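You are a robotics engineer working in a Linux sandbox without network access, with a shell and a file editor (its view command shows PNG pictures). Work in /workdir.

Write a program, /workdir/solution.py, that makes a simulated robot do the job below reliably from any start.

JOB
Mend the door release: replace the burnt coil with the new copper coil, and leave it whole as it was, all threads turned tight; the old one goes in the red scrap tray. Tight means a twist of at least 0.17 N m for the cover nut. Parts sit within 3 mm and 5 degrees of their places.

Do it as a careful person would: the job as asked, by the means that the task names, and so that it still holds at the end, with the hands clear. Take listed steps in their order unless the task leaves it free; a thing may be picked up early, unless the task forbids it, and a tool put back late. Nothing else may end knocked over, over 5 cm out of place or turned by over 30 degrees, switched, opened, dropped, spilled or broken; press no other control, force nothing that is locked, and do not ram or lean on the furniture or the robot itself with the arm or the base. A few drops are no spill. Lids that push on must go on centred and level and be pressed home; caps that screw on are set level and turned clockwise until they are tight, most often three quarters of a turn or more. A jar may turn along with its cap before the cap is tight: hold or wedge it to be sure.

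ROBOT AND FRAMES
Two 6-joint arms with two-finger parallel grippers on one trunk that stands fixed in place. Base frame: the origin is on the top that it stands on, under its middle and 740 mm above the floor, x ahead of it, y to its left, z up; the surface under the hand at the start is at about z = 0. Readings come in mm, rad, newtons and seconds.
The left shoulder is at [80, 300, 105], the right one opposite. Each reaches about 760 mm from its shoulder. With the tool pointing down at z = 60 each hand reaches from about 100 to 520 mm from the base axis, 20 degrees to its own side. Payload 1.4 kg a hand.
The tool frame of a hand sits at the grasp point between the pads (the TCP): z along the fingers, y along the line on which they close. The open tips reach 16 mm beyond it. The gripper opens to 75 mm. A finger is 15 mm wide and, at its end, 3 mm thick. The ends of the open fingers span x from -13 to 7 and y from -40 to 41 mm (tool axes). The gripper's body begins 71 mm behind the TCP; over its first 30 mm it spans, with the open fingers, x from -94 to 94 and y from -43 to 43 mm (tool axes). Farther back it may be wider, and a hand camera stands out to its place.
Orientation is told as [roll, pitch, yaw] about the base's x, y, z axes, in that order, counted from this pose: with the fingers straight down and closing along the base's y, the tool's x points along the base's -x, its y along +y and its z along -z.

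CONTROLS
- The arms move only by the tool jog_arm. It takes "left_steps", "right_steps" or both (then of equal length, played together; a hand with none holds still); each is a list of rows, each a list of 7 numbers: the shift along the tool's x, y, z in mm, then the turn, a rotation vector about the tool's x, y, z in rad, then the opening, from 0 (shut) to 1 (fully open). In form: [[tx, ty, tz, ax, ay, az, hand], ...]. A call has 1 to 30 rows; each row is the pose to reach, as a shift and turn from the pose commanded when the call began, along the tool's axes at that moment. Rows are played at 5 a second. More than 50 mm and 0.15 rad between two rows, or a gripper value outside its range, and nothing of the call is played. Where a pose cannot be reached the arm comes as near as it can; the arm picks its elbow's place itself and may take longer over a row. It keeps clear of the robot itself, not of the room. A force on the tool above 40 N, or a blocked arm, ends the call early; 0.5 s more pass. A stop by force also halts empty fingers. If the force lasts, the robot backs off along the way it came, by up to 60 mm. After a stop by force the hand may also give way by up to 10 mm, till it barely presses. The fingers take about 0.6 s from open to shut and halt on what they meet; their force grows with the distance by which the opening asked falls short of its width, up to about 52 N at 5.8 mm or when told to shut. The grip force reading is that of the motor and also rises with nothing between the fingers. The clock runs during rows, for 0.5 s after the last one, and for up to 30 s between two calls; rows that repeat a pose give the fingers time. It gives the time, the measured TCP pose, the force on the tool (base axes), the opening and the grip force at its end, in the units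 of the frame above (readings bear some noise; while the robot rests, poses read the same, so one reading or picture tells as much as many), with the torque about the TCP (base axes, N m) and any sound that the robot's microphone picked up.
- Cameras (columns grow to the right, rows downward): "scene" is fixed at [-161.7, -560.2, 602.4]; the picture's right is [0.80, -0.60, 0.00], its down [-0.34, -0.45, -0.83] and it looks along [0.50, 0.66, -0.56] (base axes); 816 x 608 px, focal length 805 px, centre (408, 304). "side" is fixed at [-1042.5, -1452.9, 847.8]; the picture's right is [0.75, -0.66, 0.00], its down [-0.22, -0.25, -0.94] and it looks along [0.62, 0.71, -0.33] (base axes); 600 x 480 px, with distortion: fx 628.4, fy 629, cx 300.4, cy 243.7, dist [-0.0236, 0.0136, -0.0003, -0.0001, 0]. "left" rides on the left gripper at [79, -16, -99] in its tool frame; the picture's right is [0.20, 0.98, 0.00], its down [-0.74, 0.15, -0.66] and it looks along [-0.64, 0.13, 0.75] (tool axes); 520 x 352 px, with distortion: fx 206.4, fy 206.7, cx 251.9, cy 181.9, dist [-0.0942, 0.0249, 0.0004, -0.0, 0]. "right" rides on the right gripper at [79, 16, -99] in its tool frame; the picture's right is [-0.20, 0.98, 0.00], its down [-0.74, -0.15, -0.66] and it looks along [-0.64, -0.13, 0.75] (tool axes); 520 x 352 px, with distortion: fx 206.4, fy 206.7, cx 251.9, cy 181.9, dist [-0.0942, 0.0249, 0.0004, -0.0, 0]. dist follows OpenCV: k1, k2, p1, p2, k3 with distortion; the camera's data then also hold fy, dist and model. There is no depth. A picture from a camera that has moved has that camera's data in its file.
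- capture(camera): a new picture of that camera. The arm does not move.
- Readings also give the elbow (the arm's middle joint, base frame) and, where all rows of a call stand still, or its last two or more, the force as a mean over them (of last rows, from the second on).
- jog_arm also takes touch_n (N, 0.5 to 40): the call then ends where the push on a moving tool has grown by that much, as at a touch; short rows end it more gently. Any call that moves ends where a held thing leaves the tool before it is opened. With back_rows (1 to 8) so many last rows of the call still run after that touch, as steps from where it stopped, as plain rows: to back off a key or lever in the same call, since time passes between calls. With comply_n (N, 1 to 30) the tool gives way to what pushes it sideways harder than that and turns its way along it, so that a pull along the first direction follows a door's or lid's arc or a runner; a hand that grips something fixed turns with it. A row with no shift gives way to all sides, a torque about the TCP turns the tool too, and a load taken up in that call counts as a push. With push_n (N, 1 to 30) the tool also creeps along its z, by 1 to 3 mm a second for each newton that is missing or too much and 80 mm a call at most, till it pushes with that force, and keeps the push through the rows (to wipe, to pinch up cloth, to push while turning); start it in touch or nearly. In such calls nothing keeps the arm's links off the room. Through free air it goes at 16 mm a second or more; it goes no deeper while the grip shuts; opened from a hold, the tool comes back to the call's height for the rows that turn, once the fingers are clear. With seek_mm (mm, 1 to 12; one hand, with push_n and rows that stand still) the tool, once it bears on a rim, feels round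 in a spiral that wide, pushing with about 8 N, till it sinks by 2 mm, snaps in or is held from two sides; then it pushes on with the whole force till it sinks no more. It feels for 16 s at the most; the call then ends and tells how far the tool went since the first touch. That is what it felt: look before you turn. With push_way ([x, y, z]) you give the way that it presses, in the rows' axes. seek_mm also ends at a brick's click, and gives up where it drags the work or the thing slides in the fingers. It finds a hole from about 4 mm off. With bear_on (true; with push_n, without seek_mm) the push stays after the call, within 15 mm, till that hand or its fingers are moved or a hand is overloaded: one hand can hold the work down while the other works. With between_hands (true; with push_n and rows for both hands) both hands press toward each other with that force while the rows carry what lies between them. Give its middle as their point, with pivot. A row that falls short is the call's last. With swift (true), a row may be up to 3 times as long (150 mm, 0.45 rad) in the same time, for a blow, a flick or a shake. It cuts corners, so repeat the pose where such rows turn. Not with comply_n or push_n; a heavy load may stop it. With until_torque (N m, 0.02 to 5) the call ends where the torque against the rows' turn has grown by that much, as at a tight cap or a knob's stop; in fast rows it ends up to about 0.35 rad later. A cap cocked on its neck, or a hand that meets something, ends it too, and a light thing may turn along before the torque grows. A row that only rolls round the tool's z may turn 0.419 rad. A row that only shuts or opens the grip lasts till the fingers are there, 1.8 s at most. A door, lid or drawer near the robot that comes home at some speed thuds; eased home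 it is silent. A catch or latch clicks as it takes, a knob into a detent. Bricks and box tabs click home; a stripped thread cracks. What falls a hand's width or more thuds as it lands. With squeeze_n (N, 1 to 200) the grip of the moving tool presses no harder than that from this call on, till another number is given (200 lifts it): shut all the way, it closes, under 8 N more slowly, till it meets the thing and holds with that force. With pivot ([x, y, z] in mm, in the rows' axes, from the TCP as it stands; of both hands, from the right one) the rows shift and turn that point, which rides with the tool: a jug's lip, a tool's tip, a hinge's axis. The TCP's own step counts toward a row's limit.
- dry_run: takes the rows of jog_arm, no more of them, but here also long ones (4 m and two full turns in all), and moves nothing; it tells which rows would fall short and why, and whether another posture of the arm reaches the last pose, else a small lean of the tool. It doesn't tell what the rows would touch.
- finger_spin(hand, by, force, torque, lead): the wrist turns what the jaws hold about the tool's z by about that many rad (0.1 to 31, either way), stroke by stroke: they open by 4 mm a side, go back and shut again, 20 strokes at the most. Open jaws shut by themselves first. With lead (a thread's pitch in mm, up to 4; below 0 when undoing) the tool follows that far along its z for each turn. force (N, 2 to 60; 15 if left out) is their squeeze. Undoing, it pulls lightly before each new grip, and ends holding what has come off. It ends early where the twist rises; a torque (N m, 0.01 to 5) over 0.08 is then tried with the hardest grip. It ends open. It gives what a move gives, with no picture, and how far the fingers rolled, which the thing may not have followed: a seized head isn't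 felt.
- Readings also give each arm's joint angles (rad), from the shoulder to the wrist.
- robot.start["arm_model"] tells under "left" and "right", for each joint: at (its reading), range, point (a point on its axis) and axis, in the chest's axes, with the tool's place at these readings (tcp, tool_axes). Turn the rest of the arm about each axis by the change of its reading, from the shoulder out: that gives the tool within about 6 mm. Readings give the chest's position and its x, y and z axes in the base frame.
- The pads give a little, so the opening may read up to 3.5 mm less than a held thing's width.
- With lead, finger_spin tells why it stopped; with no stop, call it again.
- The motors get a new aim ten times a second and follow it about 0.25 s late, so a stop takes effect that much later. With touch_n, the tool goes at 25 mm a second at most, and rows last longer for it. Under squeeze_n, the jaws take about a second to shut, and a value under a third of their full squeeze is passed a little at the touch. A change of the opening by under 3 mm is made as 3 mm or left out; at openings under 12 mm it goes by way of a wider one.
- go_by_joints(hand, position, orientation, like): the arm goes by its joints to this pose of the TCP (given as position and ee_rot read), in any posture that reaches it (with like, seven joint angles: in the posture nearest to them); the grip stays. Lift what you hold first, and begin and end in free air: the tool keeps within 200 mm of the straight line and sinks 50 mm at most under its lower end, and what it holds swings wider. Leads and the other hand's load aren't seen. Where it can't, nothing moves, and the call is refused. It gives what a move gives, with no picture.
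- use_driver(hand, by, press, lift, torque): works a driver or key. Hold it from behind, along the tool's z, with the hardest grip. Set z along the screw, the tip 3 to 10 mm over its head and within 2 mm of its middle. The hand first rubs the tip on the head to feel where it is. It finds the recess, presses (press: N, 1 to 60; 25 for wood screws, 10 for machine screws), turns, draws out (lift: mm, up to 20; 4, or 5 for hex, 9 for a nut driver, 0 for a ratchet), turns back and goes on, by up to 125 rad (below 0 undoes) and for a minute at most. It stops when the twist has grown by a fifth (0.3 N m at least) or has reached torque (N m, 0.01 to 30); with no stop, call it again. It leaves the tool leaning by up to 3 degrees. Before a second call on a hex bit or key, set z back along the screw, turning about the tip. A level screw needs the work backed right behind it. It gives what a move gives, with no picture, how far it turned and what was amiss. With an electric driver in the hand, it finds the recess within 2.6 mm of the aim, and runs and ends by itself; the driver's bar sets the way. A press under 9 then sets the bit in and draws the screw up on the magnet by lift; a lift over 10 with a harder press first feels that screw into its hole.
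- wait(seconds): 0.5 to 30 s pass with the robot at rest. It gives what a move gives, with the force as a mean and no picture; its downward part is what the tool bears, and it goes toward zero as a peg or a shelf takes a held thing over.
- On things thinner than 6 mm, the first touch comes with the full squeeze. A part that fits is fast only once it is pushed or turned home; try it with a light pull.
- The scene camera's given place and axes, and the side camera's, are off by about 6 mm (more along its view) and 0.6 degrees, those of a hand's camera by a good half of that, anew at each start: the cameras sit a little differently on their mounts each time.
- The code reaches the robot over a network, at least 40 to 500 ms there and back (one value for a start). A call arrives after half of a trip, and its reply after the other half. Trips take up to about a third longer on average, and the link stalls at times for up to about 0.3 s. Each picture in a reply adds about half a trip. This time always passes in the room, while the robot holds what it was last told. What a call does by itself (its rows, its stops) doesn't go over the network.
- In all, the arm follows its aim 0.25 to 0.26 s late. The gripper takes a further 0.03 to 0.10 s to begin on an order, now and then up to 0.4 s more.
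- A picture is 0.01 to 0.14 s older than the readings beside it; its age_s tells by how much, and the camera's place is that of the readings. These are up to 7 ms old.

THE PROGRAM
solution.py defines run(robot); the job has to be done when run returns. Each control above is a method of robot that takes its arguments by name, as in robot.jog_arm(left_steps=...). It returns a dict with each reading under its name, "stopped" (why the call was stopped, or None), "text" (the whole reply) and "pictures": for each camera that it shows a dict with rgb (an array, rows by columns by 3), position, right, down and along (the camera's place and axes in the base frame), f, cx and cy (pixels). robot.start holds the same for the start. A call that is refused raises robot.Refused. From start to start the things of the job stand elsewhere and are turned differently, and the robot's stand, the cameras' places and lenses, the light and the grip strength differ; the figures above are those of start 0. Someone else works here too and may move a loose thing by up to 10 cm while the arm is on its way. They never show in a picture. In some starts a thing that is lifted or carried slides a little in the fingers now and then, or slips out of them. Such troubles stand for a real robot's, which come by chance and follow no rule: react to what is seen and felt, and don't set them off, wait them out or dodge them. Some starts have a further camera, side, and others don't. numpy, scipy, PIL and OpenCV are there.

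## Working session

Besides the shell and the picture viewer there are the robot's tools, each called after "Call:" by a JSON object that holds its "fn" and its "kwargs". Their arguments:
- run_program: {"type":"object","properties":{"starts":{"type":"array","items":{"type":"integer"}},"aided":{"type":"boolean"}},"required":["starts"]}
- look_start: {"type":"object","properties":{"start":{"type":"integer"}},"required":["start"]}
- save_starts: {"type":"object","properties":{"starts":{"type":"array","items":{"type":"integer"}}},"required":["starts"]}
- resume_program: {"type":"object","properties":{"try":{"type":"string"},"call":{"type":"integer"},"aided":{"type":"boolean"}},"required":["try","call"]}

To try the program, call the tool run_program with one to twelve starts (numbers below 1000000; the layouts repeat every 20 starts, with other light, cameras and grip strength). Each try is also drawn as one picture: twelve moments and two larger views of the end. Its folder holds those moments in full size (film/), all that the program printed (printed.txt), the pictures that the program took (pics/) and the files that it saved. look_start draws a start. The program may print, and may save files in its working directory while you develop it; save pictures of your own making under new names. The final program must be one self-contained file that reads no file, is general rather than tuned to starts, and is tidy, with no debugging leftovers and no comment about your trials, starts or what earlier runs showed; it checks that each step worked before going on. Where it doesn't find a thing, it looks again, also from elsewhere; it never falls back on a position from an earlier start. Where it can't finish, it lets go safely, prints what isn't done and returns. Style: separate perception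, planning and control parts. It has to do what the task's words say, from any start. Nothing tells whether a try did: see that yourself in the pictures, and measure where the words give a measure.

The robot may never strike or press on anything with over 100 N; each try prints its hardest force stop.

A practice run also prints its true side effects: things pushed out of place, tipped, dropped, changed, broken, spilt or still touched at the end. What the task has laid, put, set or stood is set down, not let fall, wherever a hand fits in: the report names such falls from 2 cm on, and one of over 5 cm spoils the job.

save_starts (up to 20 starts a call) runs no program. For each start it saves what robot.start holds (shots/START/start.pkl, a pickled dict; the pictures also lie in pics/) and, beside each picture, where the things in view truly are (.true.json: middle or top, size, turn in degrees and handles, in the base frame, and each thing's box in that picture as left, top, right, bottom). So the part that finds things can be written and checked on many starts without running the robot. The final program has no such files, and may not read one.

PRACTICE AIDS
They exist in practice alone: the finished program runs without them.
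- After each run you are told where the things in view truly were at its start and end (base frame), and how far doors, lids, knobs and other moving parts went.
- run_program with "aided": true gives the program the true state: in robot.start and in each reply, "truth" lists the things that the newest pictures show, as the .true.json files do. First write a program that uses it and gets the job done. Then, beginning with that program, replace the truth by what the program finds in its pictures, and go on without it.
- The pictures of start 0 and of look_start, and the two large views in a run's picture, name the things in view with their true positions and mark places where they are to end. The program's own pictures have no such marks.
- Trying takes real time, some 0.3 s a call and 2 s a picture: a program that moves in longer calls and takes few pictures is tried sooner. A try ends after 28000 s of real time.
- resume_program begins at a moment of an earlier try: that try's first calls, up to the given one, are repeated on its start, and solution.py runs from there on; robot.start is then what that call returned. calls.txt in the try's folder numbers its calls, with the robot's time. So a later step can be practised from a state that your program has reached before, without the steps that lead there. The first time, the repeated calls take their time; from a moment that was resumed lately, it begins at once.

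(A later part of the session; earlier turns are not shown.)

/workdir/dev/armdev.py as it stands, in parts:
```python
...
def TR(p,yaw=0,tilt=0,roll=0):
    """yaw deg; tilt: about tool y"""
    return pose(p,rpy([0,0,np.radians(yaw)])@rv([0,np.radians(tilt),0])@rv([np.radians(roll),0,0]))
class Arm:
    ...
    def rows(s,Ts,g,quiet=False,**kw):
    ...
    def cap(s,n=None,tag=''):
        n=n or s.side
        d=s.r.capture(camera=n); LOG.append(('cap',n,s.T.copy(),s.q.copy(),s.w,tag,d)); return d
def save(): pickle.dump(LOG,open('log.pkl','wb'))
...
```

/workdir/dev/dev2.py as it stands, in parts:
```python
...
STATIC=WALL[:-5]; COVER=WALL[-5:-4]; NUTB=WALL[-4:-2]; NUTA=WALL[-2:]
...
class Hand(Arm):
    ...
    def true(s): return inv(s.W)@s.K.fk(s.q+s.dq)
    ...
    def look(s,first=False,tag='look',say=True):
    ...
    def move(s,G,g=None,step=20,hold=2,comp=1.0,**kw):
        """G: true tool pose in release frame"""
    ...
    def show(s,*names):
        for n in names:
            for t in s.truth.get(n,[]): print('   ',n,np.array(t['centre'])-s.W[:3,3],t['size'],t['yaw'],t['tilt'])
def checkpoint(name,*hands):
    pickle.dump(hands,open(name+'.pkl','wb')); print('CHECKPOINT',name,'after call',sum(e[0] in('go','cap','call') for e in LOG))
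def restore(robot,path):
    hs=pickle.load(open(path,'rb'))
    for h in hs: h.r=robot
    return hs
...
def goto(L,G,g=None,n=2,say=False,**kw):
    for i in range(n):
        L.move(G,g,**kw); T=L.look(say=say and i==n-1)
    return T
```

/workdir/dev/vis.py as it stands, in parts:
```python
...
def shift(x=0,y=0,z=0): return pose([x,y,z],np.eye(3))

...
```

View /workdir/runs/009_start4/film.png

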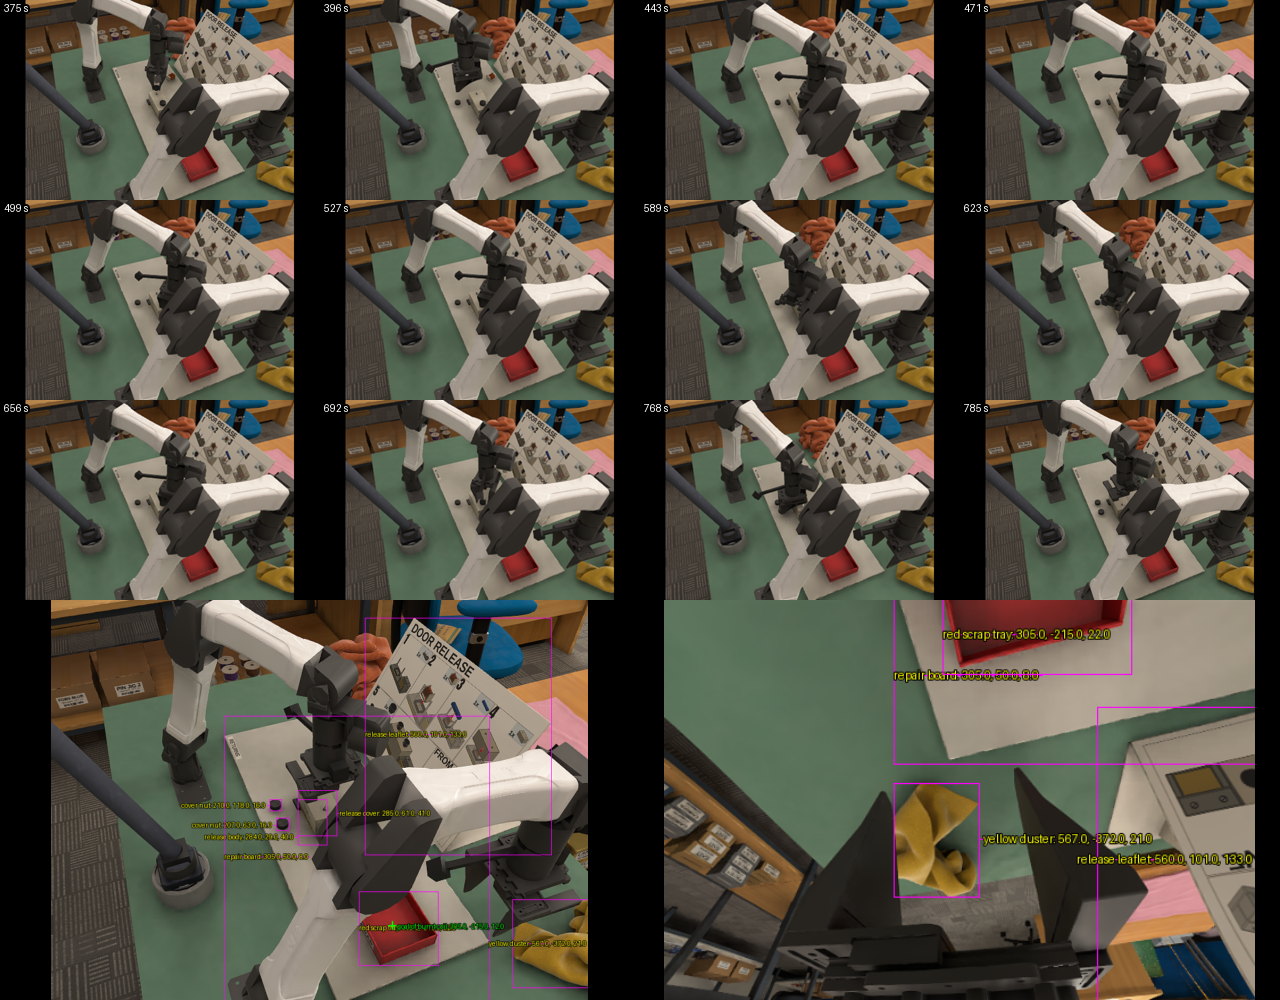

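```bash
cd /workdir; cat > solution.py <<'E'
import sys; sys.path.insert(0,'/workdir/dev')
from dev2 import *
def run(robot):
  try:
    L,=restore(robot,'/workdir/runs/009_start4/c.pkl')
    for yaw,p in ((-90,[0,30,110]),(-45,[0,0,110]),(0,[20,0,110]),(-135,[0,0,110]),(-90,[0,0,100])):
        goto(L,TR(p,yaw),say=True,n=1); L.cap(tag='covertop')
    goto(L,TR([0,0,85],-90),say=True)
    goto(L,TR([0,0,58],-90),say=True)
    L.rows([L.C]*6,0.0,squeeze_n=20); L.look(); L.show('release cover')
    L.parts=STATIC
    for z in (70,85,100,120):
        L.move(TR([0,0,z],-90)); L.look(tag='coverheld'); L.show('release cover','coil retainer'); print(L.F)
    L.move(TR([-50,210,120],-90)); L.look(tag='coverheld')
    L.move(TR([-50,210,60],-90)); L.look(tag='coverheld'); L.show('release cover')
    L.move(TR([-50,210,43],-90)); L.look(tag='coverheld'); L.show('release cover'); print(L.F)
    L.rows([L.C]*4,1.0); L.look(); L.show('release cover')
    L.move(TR([-50,210,110],-90)); L.look()
    for yaw,p in ((-90,[0,30,110]),(-90,[0,0,110]),(-90,[0,-30,100]),(-45,[20,-20,100]),(0,[40,0,100]),(0,[70,0,70]),(50,[30,30,100]),(0,[0,0,100]),(-135,[-25,-25,100])):
        goto(L,TR(p,yaw),say=True,n=1); L.cap(tag='bar')
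    print(L.truth)
  finally: 
    checkpoint('c',L); save()
E
```

```text
(no output)
```

Call:
{"fn": "resume_program", "kwargs": {"try": "009_start4", "call": 340, "aided": true}}

```text
start 4: the program ran to its end; ended at 883 s after 70 calls; force stops 0; side effects: none; picture: runs/010_start4/film.png
truly, at the start (base frame, mm): copper coil middle [402.0, 213.0, 22.0], turned 16.0 degrees; release cover middle [285.0, 60.0, 41.0], turned -90.0 degrees; cover nut middle [285.0, 92.0, 70.0], turned -90.0 degrees; cover nut middle [285.0, 28.0, 70.0], turned -90.0 degrees; red scrap tray top [305.0, -215.0, 12.0], turned -90.0 degrees; red scrap tray middle [305.0, -215.0, 22.0], turned -90.0 degrees; yellow duster middle [567.0, -372.0, 21.0], its own corners [[652.0, -328.0, 1.0], [613.0, -416.0, 1.0], [617.0, -401.0, 3.0], [511.0, -282.0, 1.0]], 22% lying open; release leaflet middle [560.0, 101.0, 133.0], turned -89.0 degrees; orange t-shirt middle [567.0, 483.0, 44.0], its own corners (two of the hem, then the upper outer ends) [[473.0, 475.0, 4.0], [577.0, 502.0, 2.0], [486.0, 354.0, 12.0], [498.0, 542.0, 1.0]], the middle of its top edge [677.0, 451.0, 4.0], 12% lying open; repair board middle [305.0, 50.0, 8.0], turned -90.0 degrees; release body middle [285.0, 30.0, 40.0], turned -90.0 degrees
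truly, at the end (base frame, mm): copper coil middle [402.0, 213.0, 22.0], turned 16.0 degrees; coil retainer middle [284.0, 59.0, 53.0], turned -90.0 degrees; release cover middle [229.0, 276.0, 29.0], turned -89.0 degrees; cover nut middle [210.0, 118.0, 16.0], turned -95.0 degrees; cover nut middle [207.0, 63.0, 16.0], turned -39.0 degrees; burnt coil middle [284.0, 59.0, 34.0], turned -90.0 degrees; red scrap tray top [305.0, -215.0, 12.0], turned -90.0 degrees; release body middle [284.0, 29.0, 40.0], turned -90.0 degrees; repair board middle [305.0, 50.0, 8.0], turned -90.0 degrees; red scrap tray middle [305.0, -215.0, 22.0], turned -90.0 degrees; yellow duster middle [567.0, -372.0, 21.0], its own corners [[652.0, -328.0, 1.0], [613.0, -416.0, 1.0], [617.0, -401.0, 3.0], [511.0, -282.0, 1.0]], 22% lying open; release leaflet middle [560.0, 101.0, 133.0], turned -89.0 degrees
2 -90.1] jump [-0.7 -1.  -0.7] good 0.76 n 208
look [ -1.1 -29.  100.2] [ -0.1  -0.  -90. ] jump [ 0.4  1.4 -0.5] good 0.74 n 187
look [ 18.1 -20.7 101.3] [ -0.1  -0.4 -45.5] jump [-0.6 -1.5 -0. ] good 0.73 n 222
look [38.1 -1.6 96.7] [0.4 0.  0.1] jump [-1.9  0.4 -0.2] good 0.77 n 232
look [71.5  0.2 71.3] [-0.2 -0.7 -0.3] jump [0.8 1.8 0.1] good 0.78 n 152
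look [ 27.6  28.7 100.1] [ 0.6  0.4 49.8] jump [ 0.5 -2.3  2.5] good 0.80 n 177
look [-0.1  1.4 99.9] [ 0.  -0.2  0.1] jump [ 0.6  0.4 -1. ] good 0.82 n 221
look [-24.  -26.8  97.2] [  -0.8   -0.1 -135.4] jump [ 1.4 -0.4 -1.2] good 0.85 n 201
{'copper coil': [{'name': 'copper coil', 'centre': [402.0, 213.0, 22.0], 'size': [36.0, 26.0, 28.0], 'yaw': 16.0, 'tilt': 0, 'foot_top_z': [8.0, 36.0]}], 'coil retainer': [{'name': 'coil retainer', 'centre': [284.0, 59.0, 53.0], 'size': [82.0, 16.0, 10.0], 'yaw': -90.0, 'tilt': 0, 'foot_top_z': [48.0, 58.0]}], 'release cover': [{'name': 'release cover', 'centre': [229.0, 276.0, 29.0], 'size': [108.0, 54.0, 42.0], 'yaw': -89.0, 'tilt': 0, 'foot_top_z': [8.0, 50.0]}], 'cover nut': [{'name': 'cover nut', 'centre': [210.0, 118.0, 16.0], 'size': [23.0, 23.0, 16.0], 'yaw': -95.0, 'tilt': 0, 'foot_top_z': [8.0, 24.0]}, {'name': 'cover nut', 'centre': [207.0, 63.0, 16.0], 'size': [23.0, 23.0, 16.0], 'yaw': -39.0, 'tilt': 0, 'foot_top_z': [8.0, 24.0]}], 'burnt coil': [{'name': 'burnt coil', 'centre': [284.0, 59.0, 34.0], 'size': [36.0, 26.0, 28.0], 'yaw': -90.0, 'tilt': 0, 'foot_top_z': [20.0, 48.0]}], 'release body': [{'name': 'release body', 'centre': [284.0, 29.0, 40.0], 'size': [170.0, 54.0, 64.0], 'yaw': -90.0, 'tilt': 0, 'foot_top_z': [8.0, 72.0]}], 'repair board': [{'name': 'repair board', 'centre': [305.0, 50.0, 8.0], 'size': [700.0, 270.0, 16.0], 'yaw': -90.0, 'tilt': 0, 'foot_top_z': [0.0, 16.0]}], 'red scrap tray': [{'name': 'red scrap tray', 'centre': [305.0, -215.0, 22.0], 'size': [110.0, 100.0, 28.0], 'yaw': -90.0, 'tilt': 0, 'foot_top_z': [8.0, 36.0]}], 'yellow duster': [{'name': 'yellow duster', 'centre': [567.0, -372.0, 21.0], 'corners': [[511.0, -282.0, 1.0], [461.0, -344.0, 15.0], [571.0, -453.0, 6.0], [652.0, -328.0, 1.0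]], 'top_z': 60.0, 'own_corners': [[652.0, -328.0, 1.0], [613.0, -416.0, 1.0], [617.0, -401.0, 3.0], [511.0, -282.0, 1.0]], 'lies_open': 0.22}], 'release leaflet': [{'name': 'release leaflet', 'centre': [560.0, 101.0, 133.0], 'size': [420.0, 193.0, 265.0], 'yaw': -89.0, 'tilt': 0, 'foot_top_z': [0.0, 265.0]}]}
CHECKPOINT c after call 70
```

```bash
cd /workdir; cut -c1-200 runs/010_start4/printed.txt | head -50; cat > dev/mont.py <<'E'
import sys,pickle,numpy as np,cv2
sys.path.insert(0,'/workdir/dev')
def mont(ims,cols=3,k=1,gain=1.25,out='/workdir/dev/a.png',crop=None):
    r=[]
    for im in ims:
        if crop: im=im[crop[1]:crop[3],crop[0]:crop[2]]
        r.append(cv2.resize((im.astype(float)*gain).clip(0,255).astype(np.uint8)[:,:,::-1],None,fx=k,fy=k,interpolation=cv2.INTER_CUBIC))
    while len(r)%cols: r.append(r[0]*0)
    cv2.imwrite(out,np.vstack([np.hstack(r[i:i+cols]) for i in range(0,len(r),cols)]))
if __name__=='__main__':
    log=pickle.load(open('/workdir/runs/%s/log.pkl'%sys.argv[1],'rb'))
    ims=[e[6]['pictures'][e[1]]['rgb'] for e in log if e[0]=='cap' and e[5] in sys.argv[2].split(',')]
    mont(ims,int(sys.argv[3]),float(sys.argv[4]),crop=eval(sys.argv[5]) if len(sys.argv)>5 else None,out=sys.argv[6] if len(sys.argv)>6 else '/workdir/dev/a.png')
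E
python dev/mont.py 010_start4 bar 3 2 "(130,20,390,260)"; python dev/mont.py 010_start4 covertop,coverheld 4 1.4 "(110,20,410,300)" dev/b.png
```

```text
look [ -1.9  28.3 110.2] [ -0.2  -0.1 -90.8] jump [-1.3 -0.6  1.1] good 0.82 n 129
look [ -0.4  -0.4 110.1] [ -0.   -0.3 -44.8] jump [-0.6 -1.1  0. ] good 0.81 n 178
look [ 18.    2.1 106.7] [ 0.6  0.4 -0.1] jump [ 1.2  0.6 -1.3] good 0.77 n 194
look [  0.5  -0.4 108.4] [  -0.4   -0.  -135.2] jump [0.6 0.9 0.5] good 0.80 n 206
look [  1.6  -4.4 100.4] [  0.2  -0.6 -90.3] jump [-0.8 -0.7  0. ] good 0.84 n 153
look [ 0.3  0.7 84.2] [ -0.1   0.1 -89.9] jump [ 1.1 -0.3 -0.1] good 0.80 n 140
look [ 1.  -1.7 59.3] [  0.2  -0.3 -89.9] jump [ 0.3 -0.5 -0.4] good 0.74 n 126
left t 820.9 cmd [286.3  56.2  63.7] err [-1.9  4.8 -3.7] dq [-0.004  0.002  0.015  0.003  0.    -0.008] F [-1.4  4.4  0.2] w 54.0 None []
look [ 0.1 -2.8 59.8] [  0.1  -0.5 -89.7] jump [-0.1  0.   0.1] good 0.83 n 121
    release cover [-1.  0. 41.] [108.0, 54.0, 42.0] -90.0 0
look [ 0.1 -2.7 67.8] [ -0.1  -0.1 -90.1] jump [-0.8 -2.3 -0.5] good 0.53 n 171
    release cover [-1.  1. 49.] [108.0, 54.0, 42.0] -90.0 0
[-0.6 -0.3 -5.3]
look [-1.8  0.2 83.8] [ -0.3   0.3 -90.2] jump [-1.2 -0.1 -0.1] good 0.51 n 181
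    release cover [-2.  4. 65.] [108.0, 54.0, 42.0] -90.0 1
    coil retainer [-1. -1. 53.] [82.0, 16.0, 10.0] -90.0 0
[ 0.  -2.1 -5.7]
look [-0.7 -0.3 97.6] [ -0.3   0.2 -90.1] jump [0.1 0.2 0.1] good 0.53 n 184
    release cover [-1.  3. 79.] [108.0, 54.0, 42.0] -90.0 1
    coil retainer [-1. -1. 53.] [82.0, 16.0, 10.0] -90.0 0
[ 0.1 -0.2 -5.5]
look [  0.2  -0.9 119.5] [ -0.1  -0.1 -90.2] jump [ 1.1  0.4 -0.2] good 0.57 n 187
    release cover [ -1.   3. 101.] [108.0, 54.0, 42.0] -90.0 0
[ 1.6 -1.  -5. ]
look [-55.6 212.  125. ] [  0.2   0.  -90.2] jump [-2.6 -0.5  3.6] good 0.66 n 82
look [-52.4 211.   57.1] [ -1.1  -0.2 -89.5] jump [-0.4  0.3  0.3] good 0.89 n 36
    release cover [-54. 215.  39.] [108.0, 54.0, 42.0] -90.0 1
look [-54.5 210.7  47.5] [ -1.2   0.1 -90. ] jump [-1.  -0.4  0. ] good 0.85 n 33
    release cover [-56. 216.  29.] [108.0, 54.0, 42.0] -89.0 1
[ 0.1  0.2 10.8]
left t 841.6 cmd [231.6 276.1  34.3] err [-3.3 -0.8 11.5] dq [-0.011 -0.025 -0.033  0.061 -0.023 -0.002] F [ 0.2  0.3 -0.3] w 74.9 None []
look [-54.9 211.5  47.9] [ -1.2   0.1 -89.8] jump [0.3 0.1 0.2] good 0.89 n 28
    release cover [-56. 216.  29.] [108.0, 54.0, 42.0] -89.0 0
look [-47.9 210.8 112.8] [  0.5  -0.1 -89.9] jump [ 1.1  1.  -0.9] good 0.89 n 79
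look [  0.1  27.9 104. ] [ -0.4   0.4 -90.2] jump [ 2.8  0.3 -4. ] good 0.90 n 170
look [ -2.4  -1.3 108.8] [ -0.2   0.2 -90.1] jump [-0.7 -1.  -0.7] good 0.76 n 208
look [ -1.1 -29.  100.2] [ -0.1  -0.  -90. ] jump [ 0.4  1.4 -0.5] good 0.74 n 187
look [ 18.1 -20.7 101.3] [ -0.1  -0.4 -45.5] jump [-0.6 -1.5 -0. ] good 0.73 n 222
look [38.1 -1.6 96.7] [0.4 0.  0.1] jump [-1.9  0.4 -0.2] good 0.77 n 232
look [71.5  0.2 71.3] [-0.2 -0.7 -0.3] jump [0.8 1.8 0.1] good 0.78 n 152
look [ 27.6  28.7 100.1] [ 0.6  0.4 49.8] jump [ 0.5 -2.3  2.5] good 0.80 n 177
look [-0.1  1.4 99.9] [ 0.  -0.2  0.1] jump [ 0.6  0.4 -1. ] good 0.82 n 221
look [-24.  -26.8  97.2] [  -0.8   -0.1 -135.4] jump [ 1.4 -0.4 -1.2] good 0.85 n 201
{'copper coil': [{'name': 'copper coil', 'centre': [402.0, 213.0, 22.0], 'size': [36.0, 26.0, 28.0], 'yaw': 16.0, 'tilt': 0, 'foot_top_z': [8.0, 36.0]}], 'coil retainer': [{'name': 'coil retainer', 'c
CHECKPOINT c after call 70
```

View /workdir/dev/a.png

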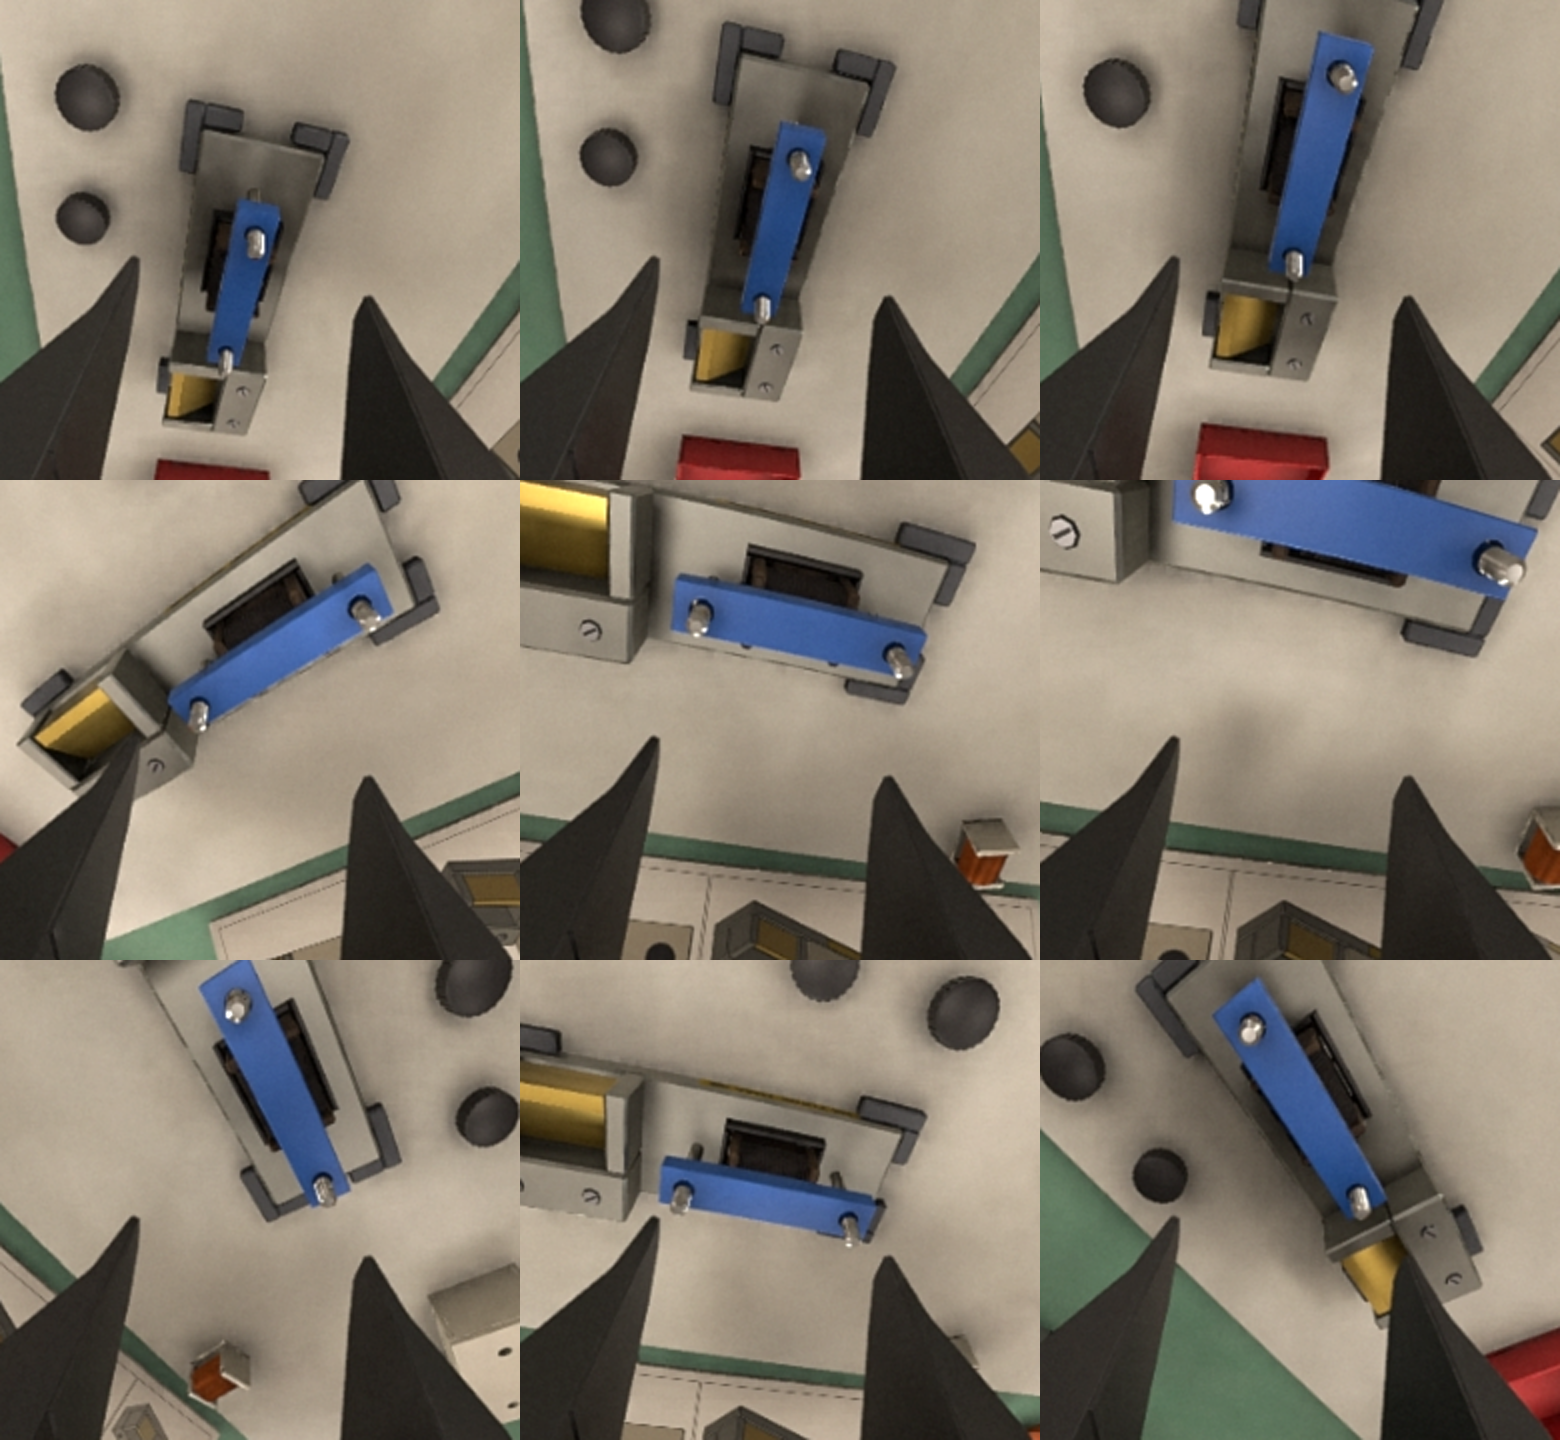

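View /workdir/dev/b.png

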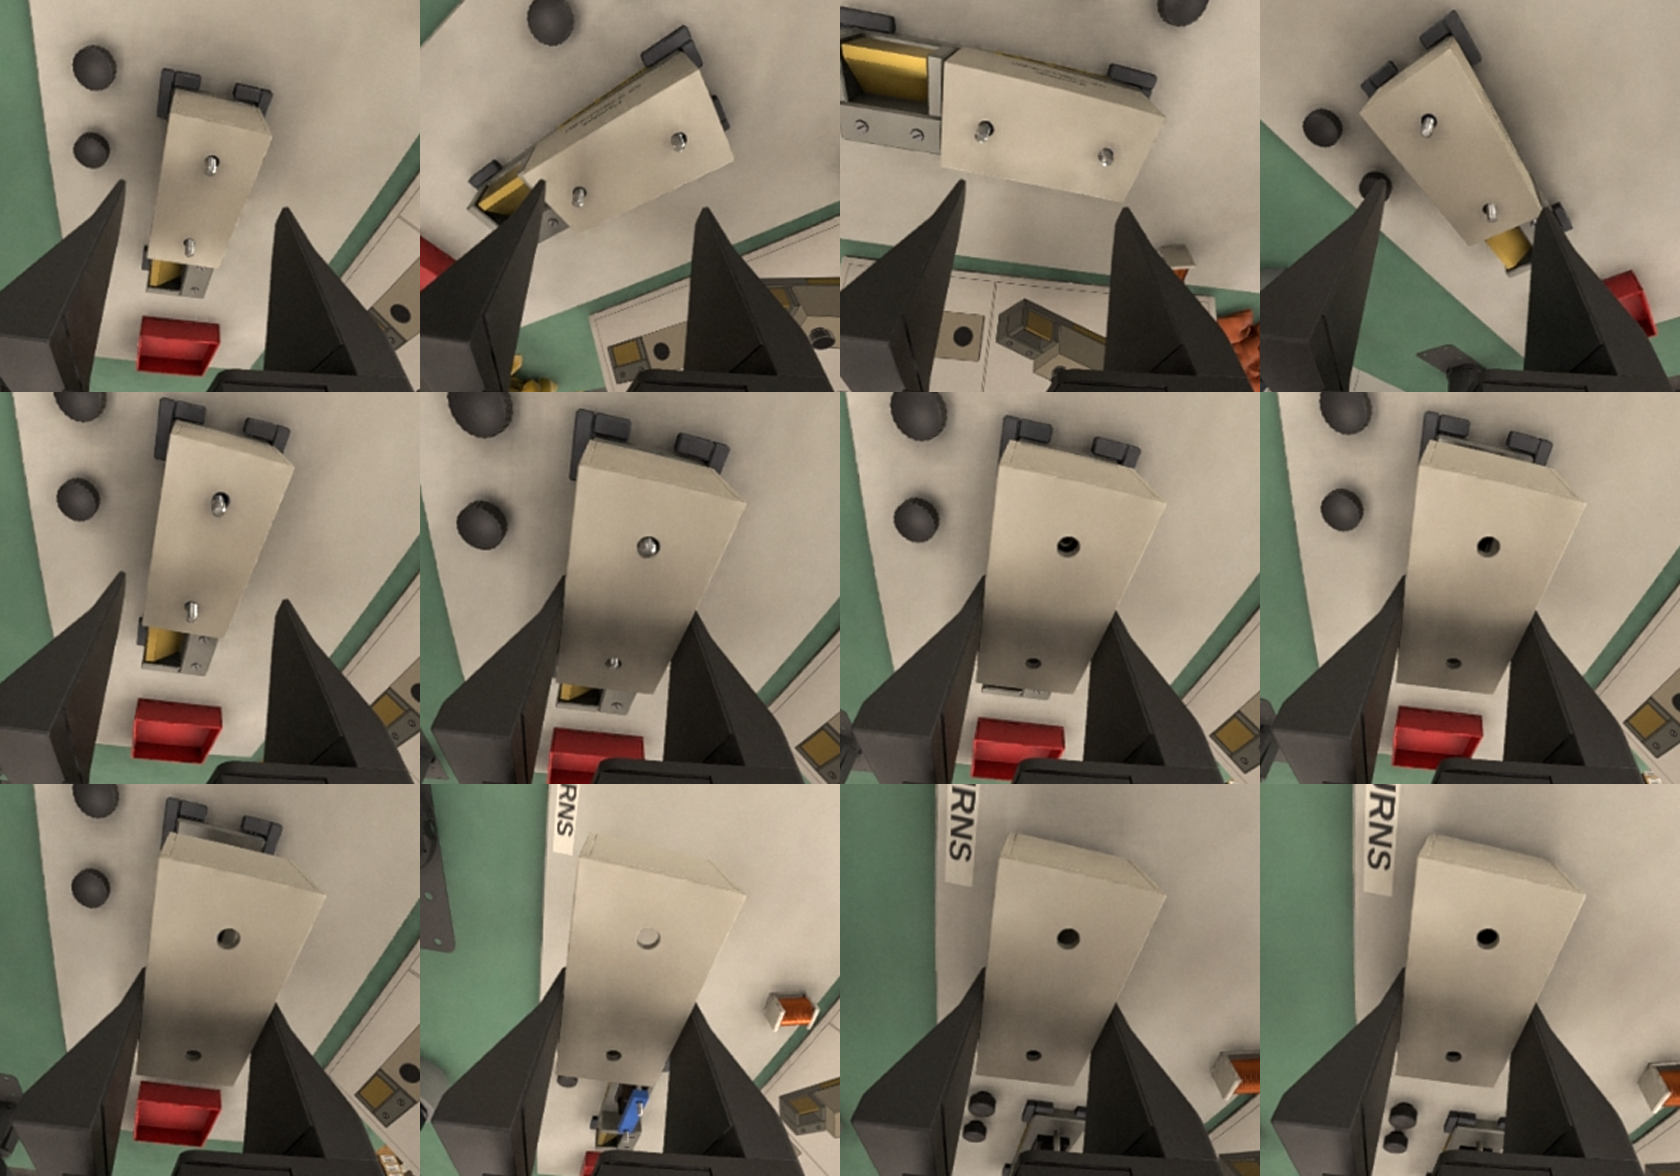

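```bash
cd /workdir; cat > solution.py <<'E'
import sys; sys.path.insert(0,'/workdir/dev')
from dev2 import *
BAR=[box(-8,8,-41,41,48,58,(55,95,180),trust=-1)]; COIL=[box(-15,15,-21,21,20,48,(40,30,25),trust=-1)]
def tour(L,tag):
    for yaw,p in ((-90,[0,30,100]),(-90,[0,0,95]),(-90,[0,-30,100]),(-45,[20,-20,100]),(0,[40,0,100]),(0,[65,0,50]),(50,[30,30,100]),(0,[0,0,95]),(0,[-45,0,95]),(-135,[-25,-25,100]),(-90,[0,80,70])):
        if abs(L.true()[2,3]-100)>15: L.move(shift(0,0,100-L.true()[2,3])@L.true())
        if p[2]<90: L.move(TR([p[0],p[1],100],yaw))
        L.move(TR(p,yaw)); L.look(say=False,tag=tag)
    L.move(TR([0,80,100],-90))
def run(robot):
  try:
    L,=restore(robot,'/workdir/runs/010_start4/c.pkl')
    L.parts=STATIC+BAR+COIL
    goto(L,TR([0,0,100],-90),0.5,say=True)
    goto(L,TR([0,0,80],-90),say=True)
    goto(L,TR([0,0,66],-90),say=True)
    L.rows([L.C]*6,0.0,squeeze_n=20); L.look(); L.show('coil retainer')
    for z in (75,90,105):
        L.move(TR([0,0,z],-90)); L.look(tag='barheld'); L.show('coil retainer'); print(L.F)
    L.move(TR([80,20,105],-90)); L.look(tag='barheld')
    L.move(TR([80,20,45],-90)); L.look(tag='barheld'); L.show('coil retainer')
    L.move(TR([80,20,24],-90)); L.look(tag='barheld'); L.show('coil retainer'); print(L.F)
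    L.rows([L.C]*4,0.5); L.look(); L.show('coil retainer')
    L.move(TR([80,20,100],-90)); L.look(tag='barheld')
    L.parts=STATIC+COIL
    for yaw,p in ((-90,[0,30,100]),(-90,[0,-10,95]),(-45,[20,-20,100]),(0,[40,0,100]),(0,[-20,0,95]),(-90,[0,0,95])):
        L.move(TR(p,yaw),1.0); L.look(say=False,tag='coil')
    goto(L,TR([0,0,80],-90),0.6,say=True)
    goto(L,TR([0,0,52],-90),say=True)
    L.rows([L.C]*6,0.0,squeeze_n=20); L.look(); L.show('burnt coil')
    for z in (60,75,110):
        L.move(TR([0,0,z],-90)); L.look(tag='coilheld'); L.show('burnt coil'); print(L.F)
    L.move(TR([60,250,110],-90)); L.look(tag='coilheld')
    L.move(TR([60,250,55],-90)); L.look(tag='coilheld'); L.show('burnt coil')
    L.move(TR([60,250,38],-90)); L.look(tag='coilheld'); L.show('burnt coil'); print(L.F)
    L.rows([L.C]*4,1.0); L.look(); L.show('burnt coil')
    L.move(TR([60,250,100],-90)); L.look(tag='coilheld')
    L.parts=STATIC
    for yaw,p in ((-90,[0,30,100]),(-90,[0,0,95]),(-90,[0,-30,100]),(-45,[20,-20,100]),(0,[40,0,100]),(50,[30,30,100]),(0,[0,0,95]),(0,[-45,0,95]),(-135,[-25,-25,100]),(-90,[0,0,95]),(-90,[0,0,60]),(-90,[0,0,95])):
        L.move(TR(p,yaw)); L.look(say=False,tag='pocket')
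  finally: 
    checkpoint('c',L); save()
E
```

```text
(no output)
```

Call:
{"fn": "resume_program", "kwargs": {"try": "010_start4", "call": 410, "aided": true}}

```text
start 4: the program ran to its end; ended at 1019 s after 92 calls; force stops 0; side effects: none; picture: runs/011_start4/film.png
truly, at the start (base frame, mm): copper coil middle [402.0, 213.0, 22.0], turned 16.0 degrees; release cover middle [285.0, 60.0, 41.0], turned -90.0 degrees; cover nut middle [285.0, 92.0, 70.0], turned -90.0 degrees; cover nut middle [285.0, 28.0, 70.0], turned -90.0 degrees; red scrap tray top [305.0, -215.0, 12.0], turned -90.0 degrees; red scrap tray middle [305.0, -215.0, 22.0], turned -90.0 degrees; yellow duster middle [567.0, -372.0, 21.0], its own corners [[652.0, -328.0, 1.0], [613.0, -416.0, 1.0], [617.0, -401.0, 3.0], [511.0, -282.0, 1.0]], 22% lying open; release leaflet middle [560.0, 101.0, 133.0], turned -89.0 degrees; orange t-shirt middle [567.0, 483.0, 44.0], its own corners (two of the hem, then the upper outer ends) [[473.0, 475.0, 4.0], [577.0, 502.0, 2.0], [486.0, 354.0, 12.0], [498.0, 542.0, 1.0]], the middle of its top edge [677.0, 451.0, 4.0], 12% lying open; repair board middle [305.0, 50.0, 8.0], turned -90.0 degrees; release body middle [285.0, 30.0, 40.0], turned -90.0 degrees
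truly, at the end (base frame, mm): copper coil middle [402.0, 213.0, 22.0], turned 16.0 degrees; coil retainer middle [363.0, 83.0, 13.0], turned -89.0 degrees; release cover middle [229.0, 276.0, 29.0], turned -89.0 degrees; cover nut middle [210.0, 118.0, 16.0], turned -95.0 degrees; cover nut middle [207.0, 63.0, 16.0], turned -39.0 degrees; burnt coil middle [339.0, 311.0, 22.0], turned -90.0 degrees; red scrap tray top [305.0, -215.0, 12.0], turned -90.0 degrees; release body middle [284.0, 29.0, 40.0], turned -90.0 degrees; repair board middle [305.0, 50.0, 8.0], turned -90.0 degrees; red scrap tray middle [305.0, -215.0, 22.0], turned -90.0 degrees; yellow duster middle [567.0, -372.0, 21.0], its own corners [[652.0, -328.0, 1.0], [613.0, -416.0, 1.0], [617.0, -401.0, 3.0], [511.0, -282.0, 1.0]], 22% lying open; release leaflet middle [560.0, 101.0, 133.0], turned -89.0 degrees
] jump [ 0.1  0.1 -0.1] good 0.79 n 174
    coil retainer [-1.  0. 90.] [82.0, 16.0, 10.0] -90.0 0
[ 0.6 -0.9 -3.6]
look [ 81.6  22.5 105.7] [ -0.4  -0.1 -90.8] jump [0.5 0.7 0.5] good 0.78 n 151
look [79.5 23.1 43.5] [ -0.1   0.  -90. ] jump [-0.3  2.6 -0.3] good 0.81 n 110
    coil retainer [79. 23. 29.] [82.0, 16.0, 10.0] -89.0 0
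look [78.7 23.6 26.9] [ -0.2   0.4 -89.8] jump [0.2 0.8 0.5] good 0.82 n 101
    coil retainer [78. 23. 13.] [82.0, 16.0, 10.0] -89.0 0
[1.4 0.3 6. ]
left t 917.9 cmd [359.5  81.8  12.1] err [ 4.4  2.2 12.5] dq [-0.01  -0.019 -0.023  0.029  0.003 -0.015] F [1.2 0.5 4.9] w 37.2 None []
look [80.3 21.8 24.6] [  0.3   0.3 -89.7] jump [-0.3 -0.3 -0.5] good 0.81 n 93
    coil retainer [78. 23. 13.] [82.0, 16.0, 10.0] -89.0 0
look [81.7 19.9 98. ] [ -0.4  -0.2 -89.9] jump [ 0.2 -0.3 -1. ] good 0.80 n 139
look [-0.2 -0.4 79. ] [ -0.1  -0.1 -89.8] jump [ 0.4 -0.9 -0.1] good 0.70 n 175
look [ 0.5  0.9 51. ] [  0.  -0. -90.] jump [ 1.4 -0.2 -0.1] good 0.83 n 141
left t 954.2 cmd [286.   63.4  52. ] err [-1.3  1.3 -0.4] dq [-0.007 -0.018  0.024 -0.017 -0.018 -0.013] F [-2.9  4.1 -0.1] w 25.8 None []
look [ 0.   1.1 51.2] [  0.    0.2 -89.7] jump [-0.6  0.3 -0.1] good 0.86 n 140
    burnt coil [ 0.  0. 34.] [36.0, 26.0, 28.0] -90.0 0
look [ 0.1  0.6 56.1] [ -0.3   0.2 -90.2] jump [ 1.1  0.1 -0.6] good 0.78 n 148
    burnt coil [ 0. -1. 39.] [36.0, 26.0, 28.0] -90.0 0
[ 0.3  0.8 -4.9]
look [ 0.1 -1.1 70.4] [ -0.3   0.4 -89.7] jump [-0.5 -1.4 -0. ] good 0.72 n 163
    burnt coil [ 0. -2. 53.] [36.0, 26.0, 28.0] -90.0 1
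[ 1.4 -0.4 -4.9]
look [ -0.4   0.6 108.7] [ -0.2   0.  -90.4] jump [-0.6 -0.5  0. ] good 0.75 n 174
    burnt coil [-1.  0. 91.] [36.0, 26.0, 28.0] -90.0 0
[ 0.1  0.3 -4.6]
look [ 62.5 250.1 112. ] [  0.1   0.6 -90.4] jump [-2.6 -0.1  2.2] good 0.85 n 77
look [ 59.3 250.6  51.3] [ -0.5  -0.4 -89.7] jump [0.4 1.4 0.7] good 0.68 n 56
    burnt coil [ 58. 251.  35.] [36.0, 26.0, 28.0] -90.0 1
look [ 55.8 250.9  38.6] [ -1.   -0.2 -89.8] jump [-0.3  0.3  0.2] good 0.72 n 53
    burnt coil [ 55. 251.  22.] [36.0, 26.0, 28.0] -90.0 1
[-2.1 -0.5  5.2]
left t 973.5 cmd [340.5 313.6  26.9] err [-2.3 -0.8  9.6] dq [-0.009 -0.022 -0.02   0.042 -0.021  0.   ] F [ 0.9 -0.4  0.4] w 74.9 None []
look [ 55.8 251.1  38.7] [ -1.   -0.3 -89.8] jump [ 0.3  0.2 -0.1] good 0.71 n 48
    burnt coil [ 54. 251.  22.] [36.0, 26.0, 28.0] -90.0 0
look [ 62.2 251.4 101.9] [  0.2  -0.1 -89.8] jump [ 1.7  0.1 -1.4] good 0.82 n 65
CHECKPOINT c after call 92
```

```bash
cd /workdir; python dev/mont.py 011_start4 pocket 4 2.2 "(160,20,350,210)"; python dev/mont.py 011_start4 barheld,coil,coilheld 5 1.5 "(140,40,370,280)" dev/b.png
```

```text
(no output)
```

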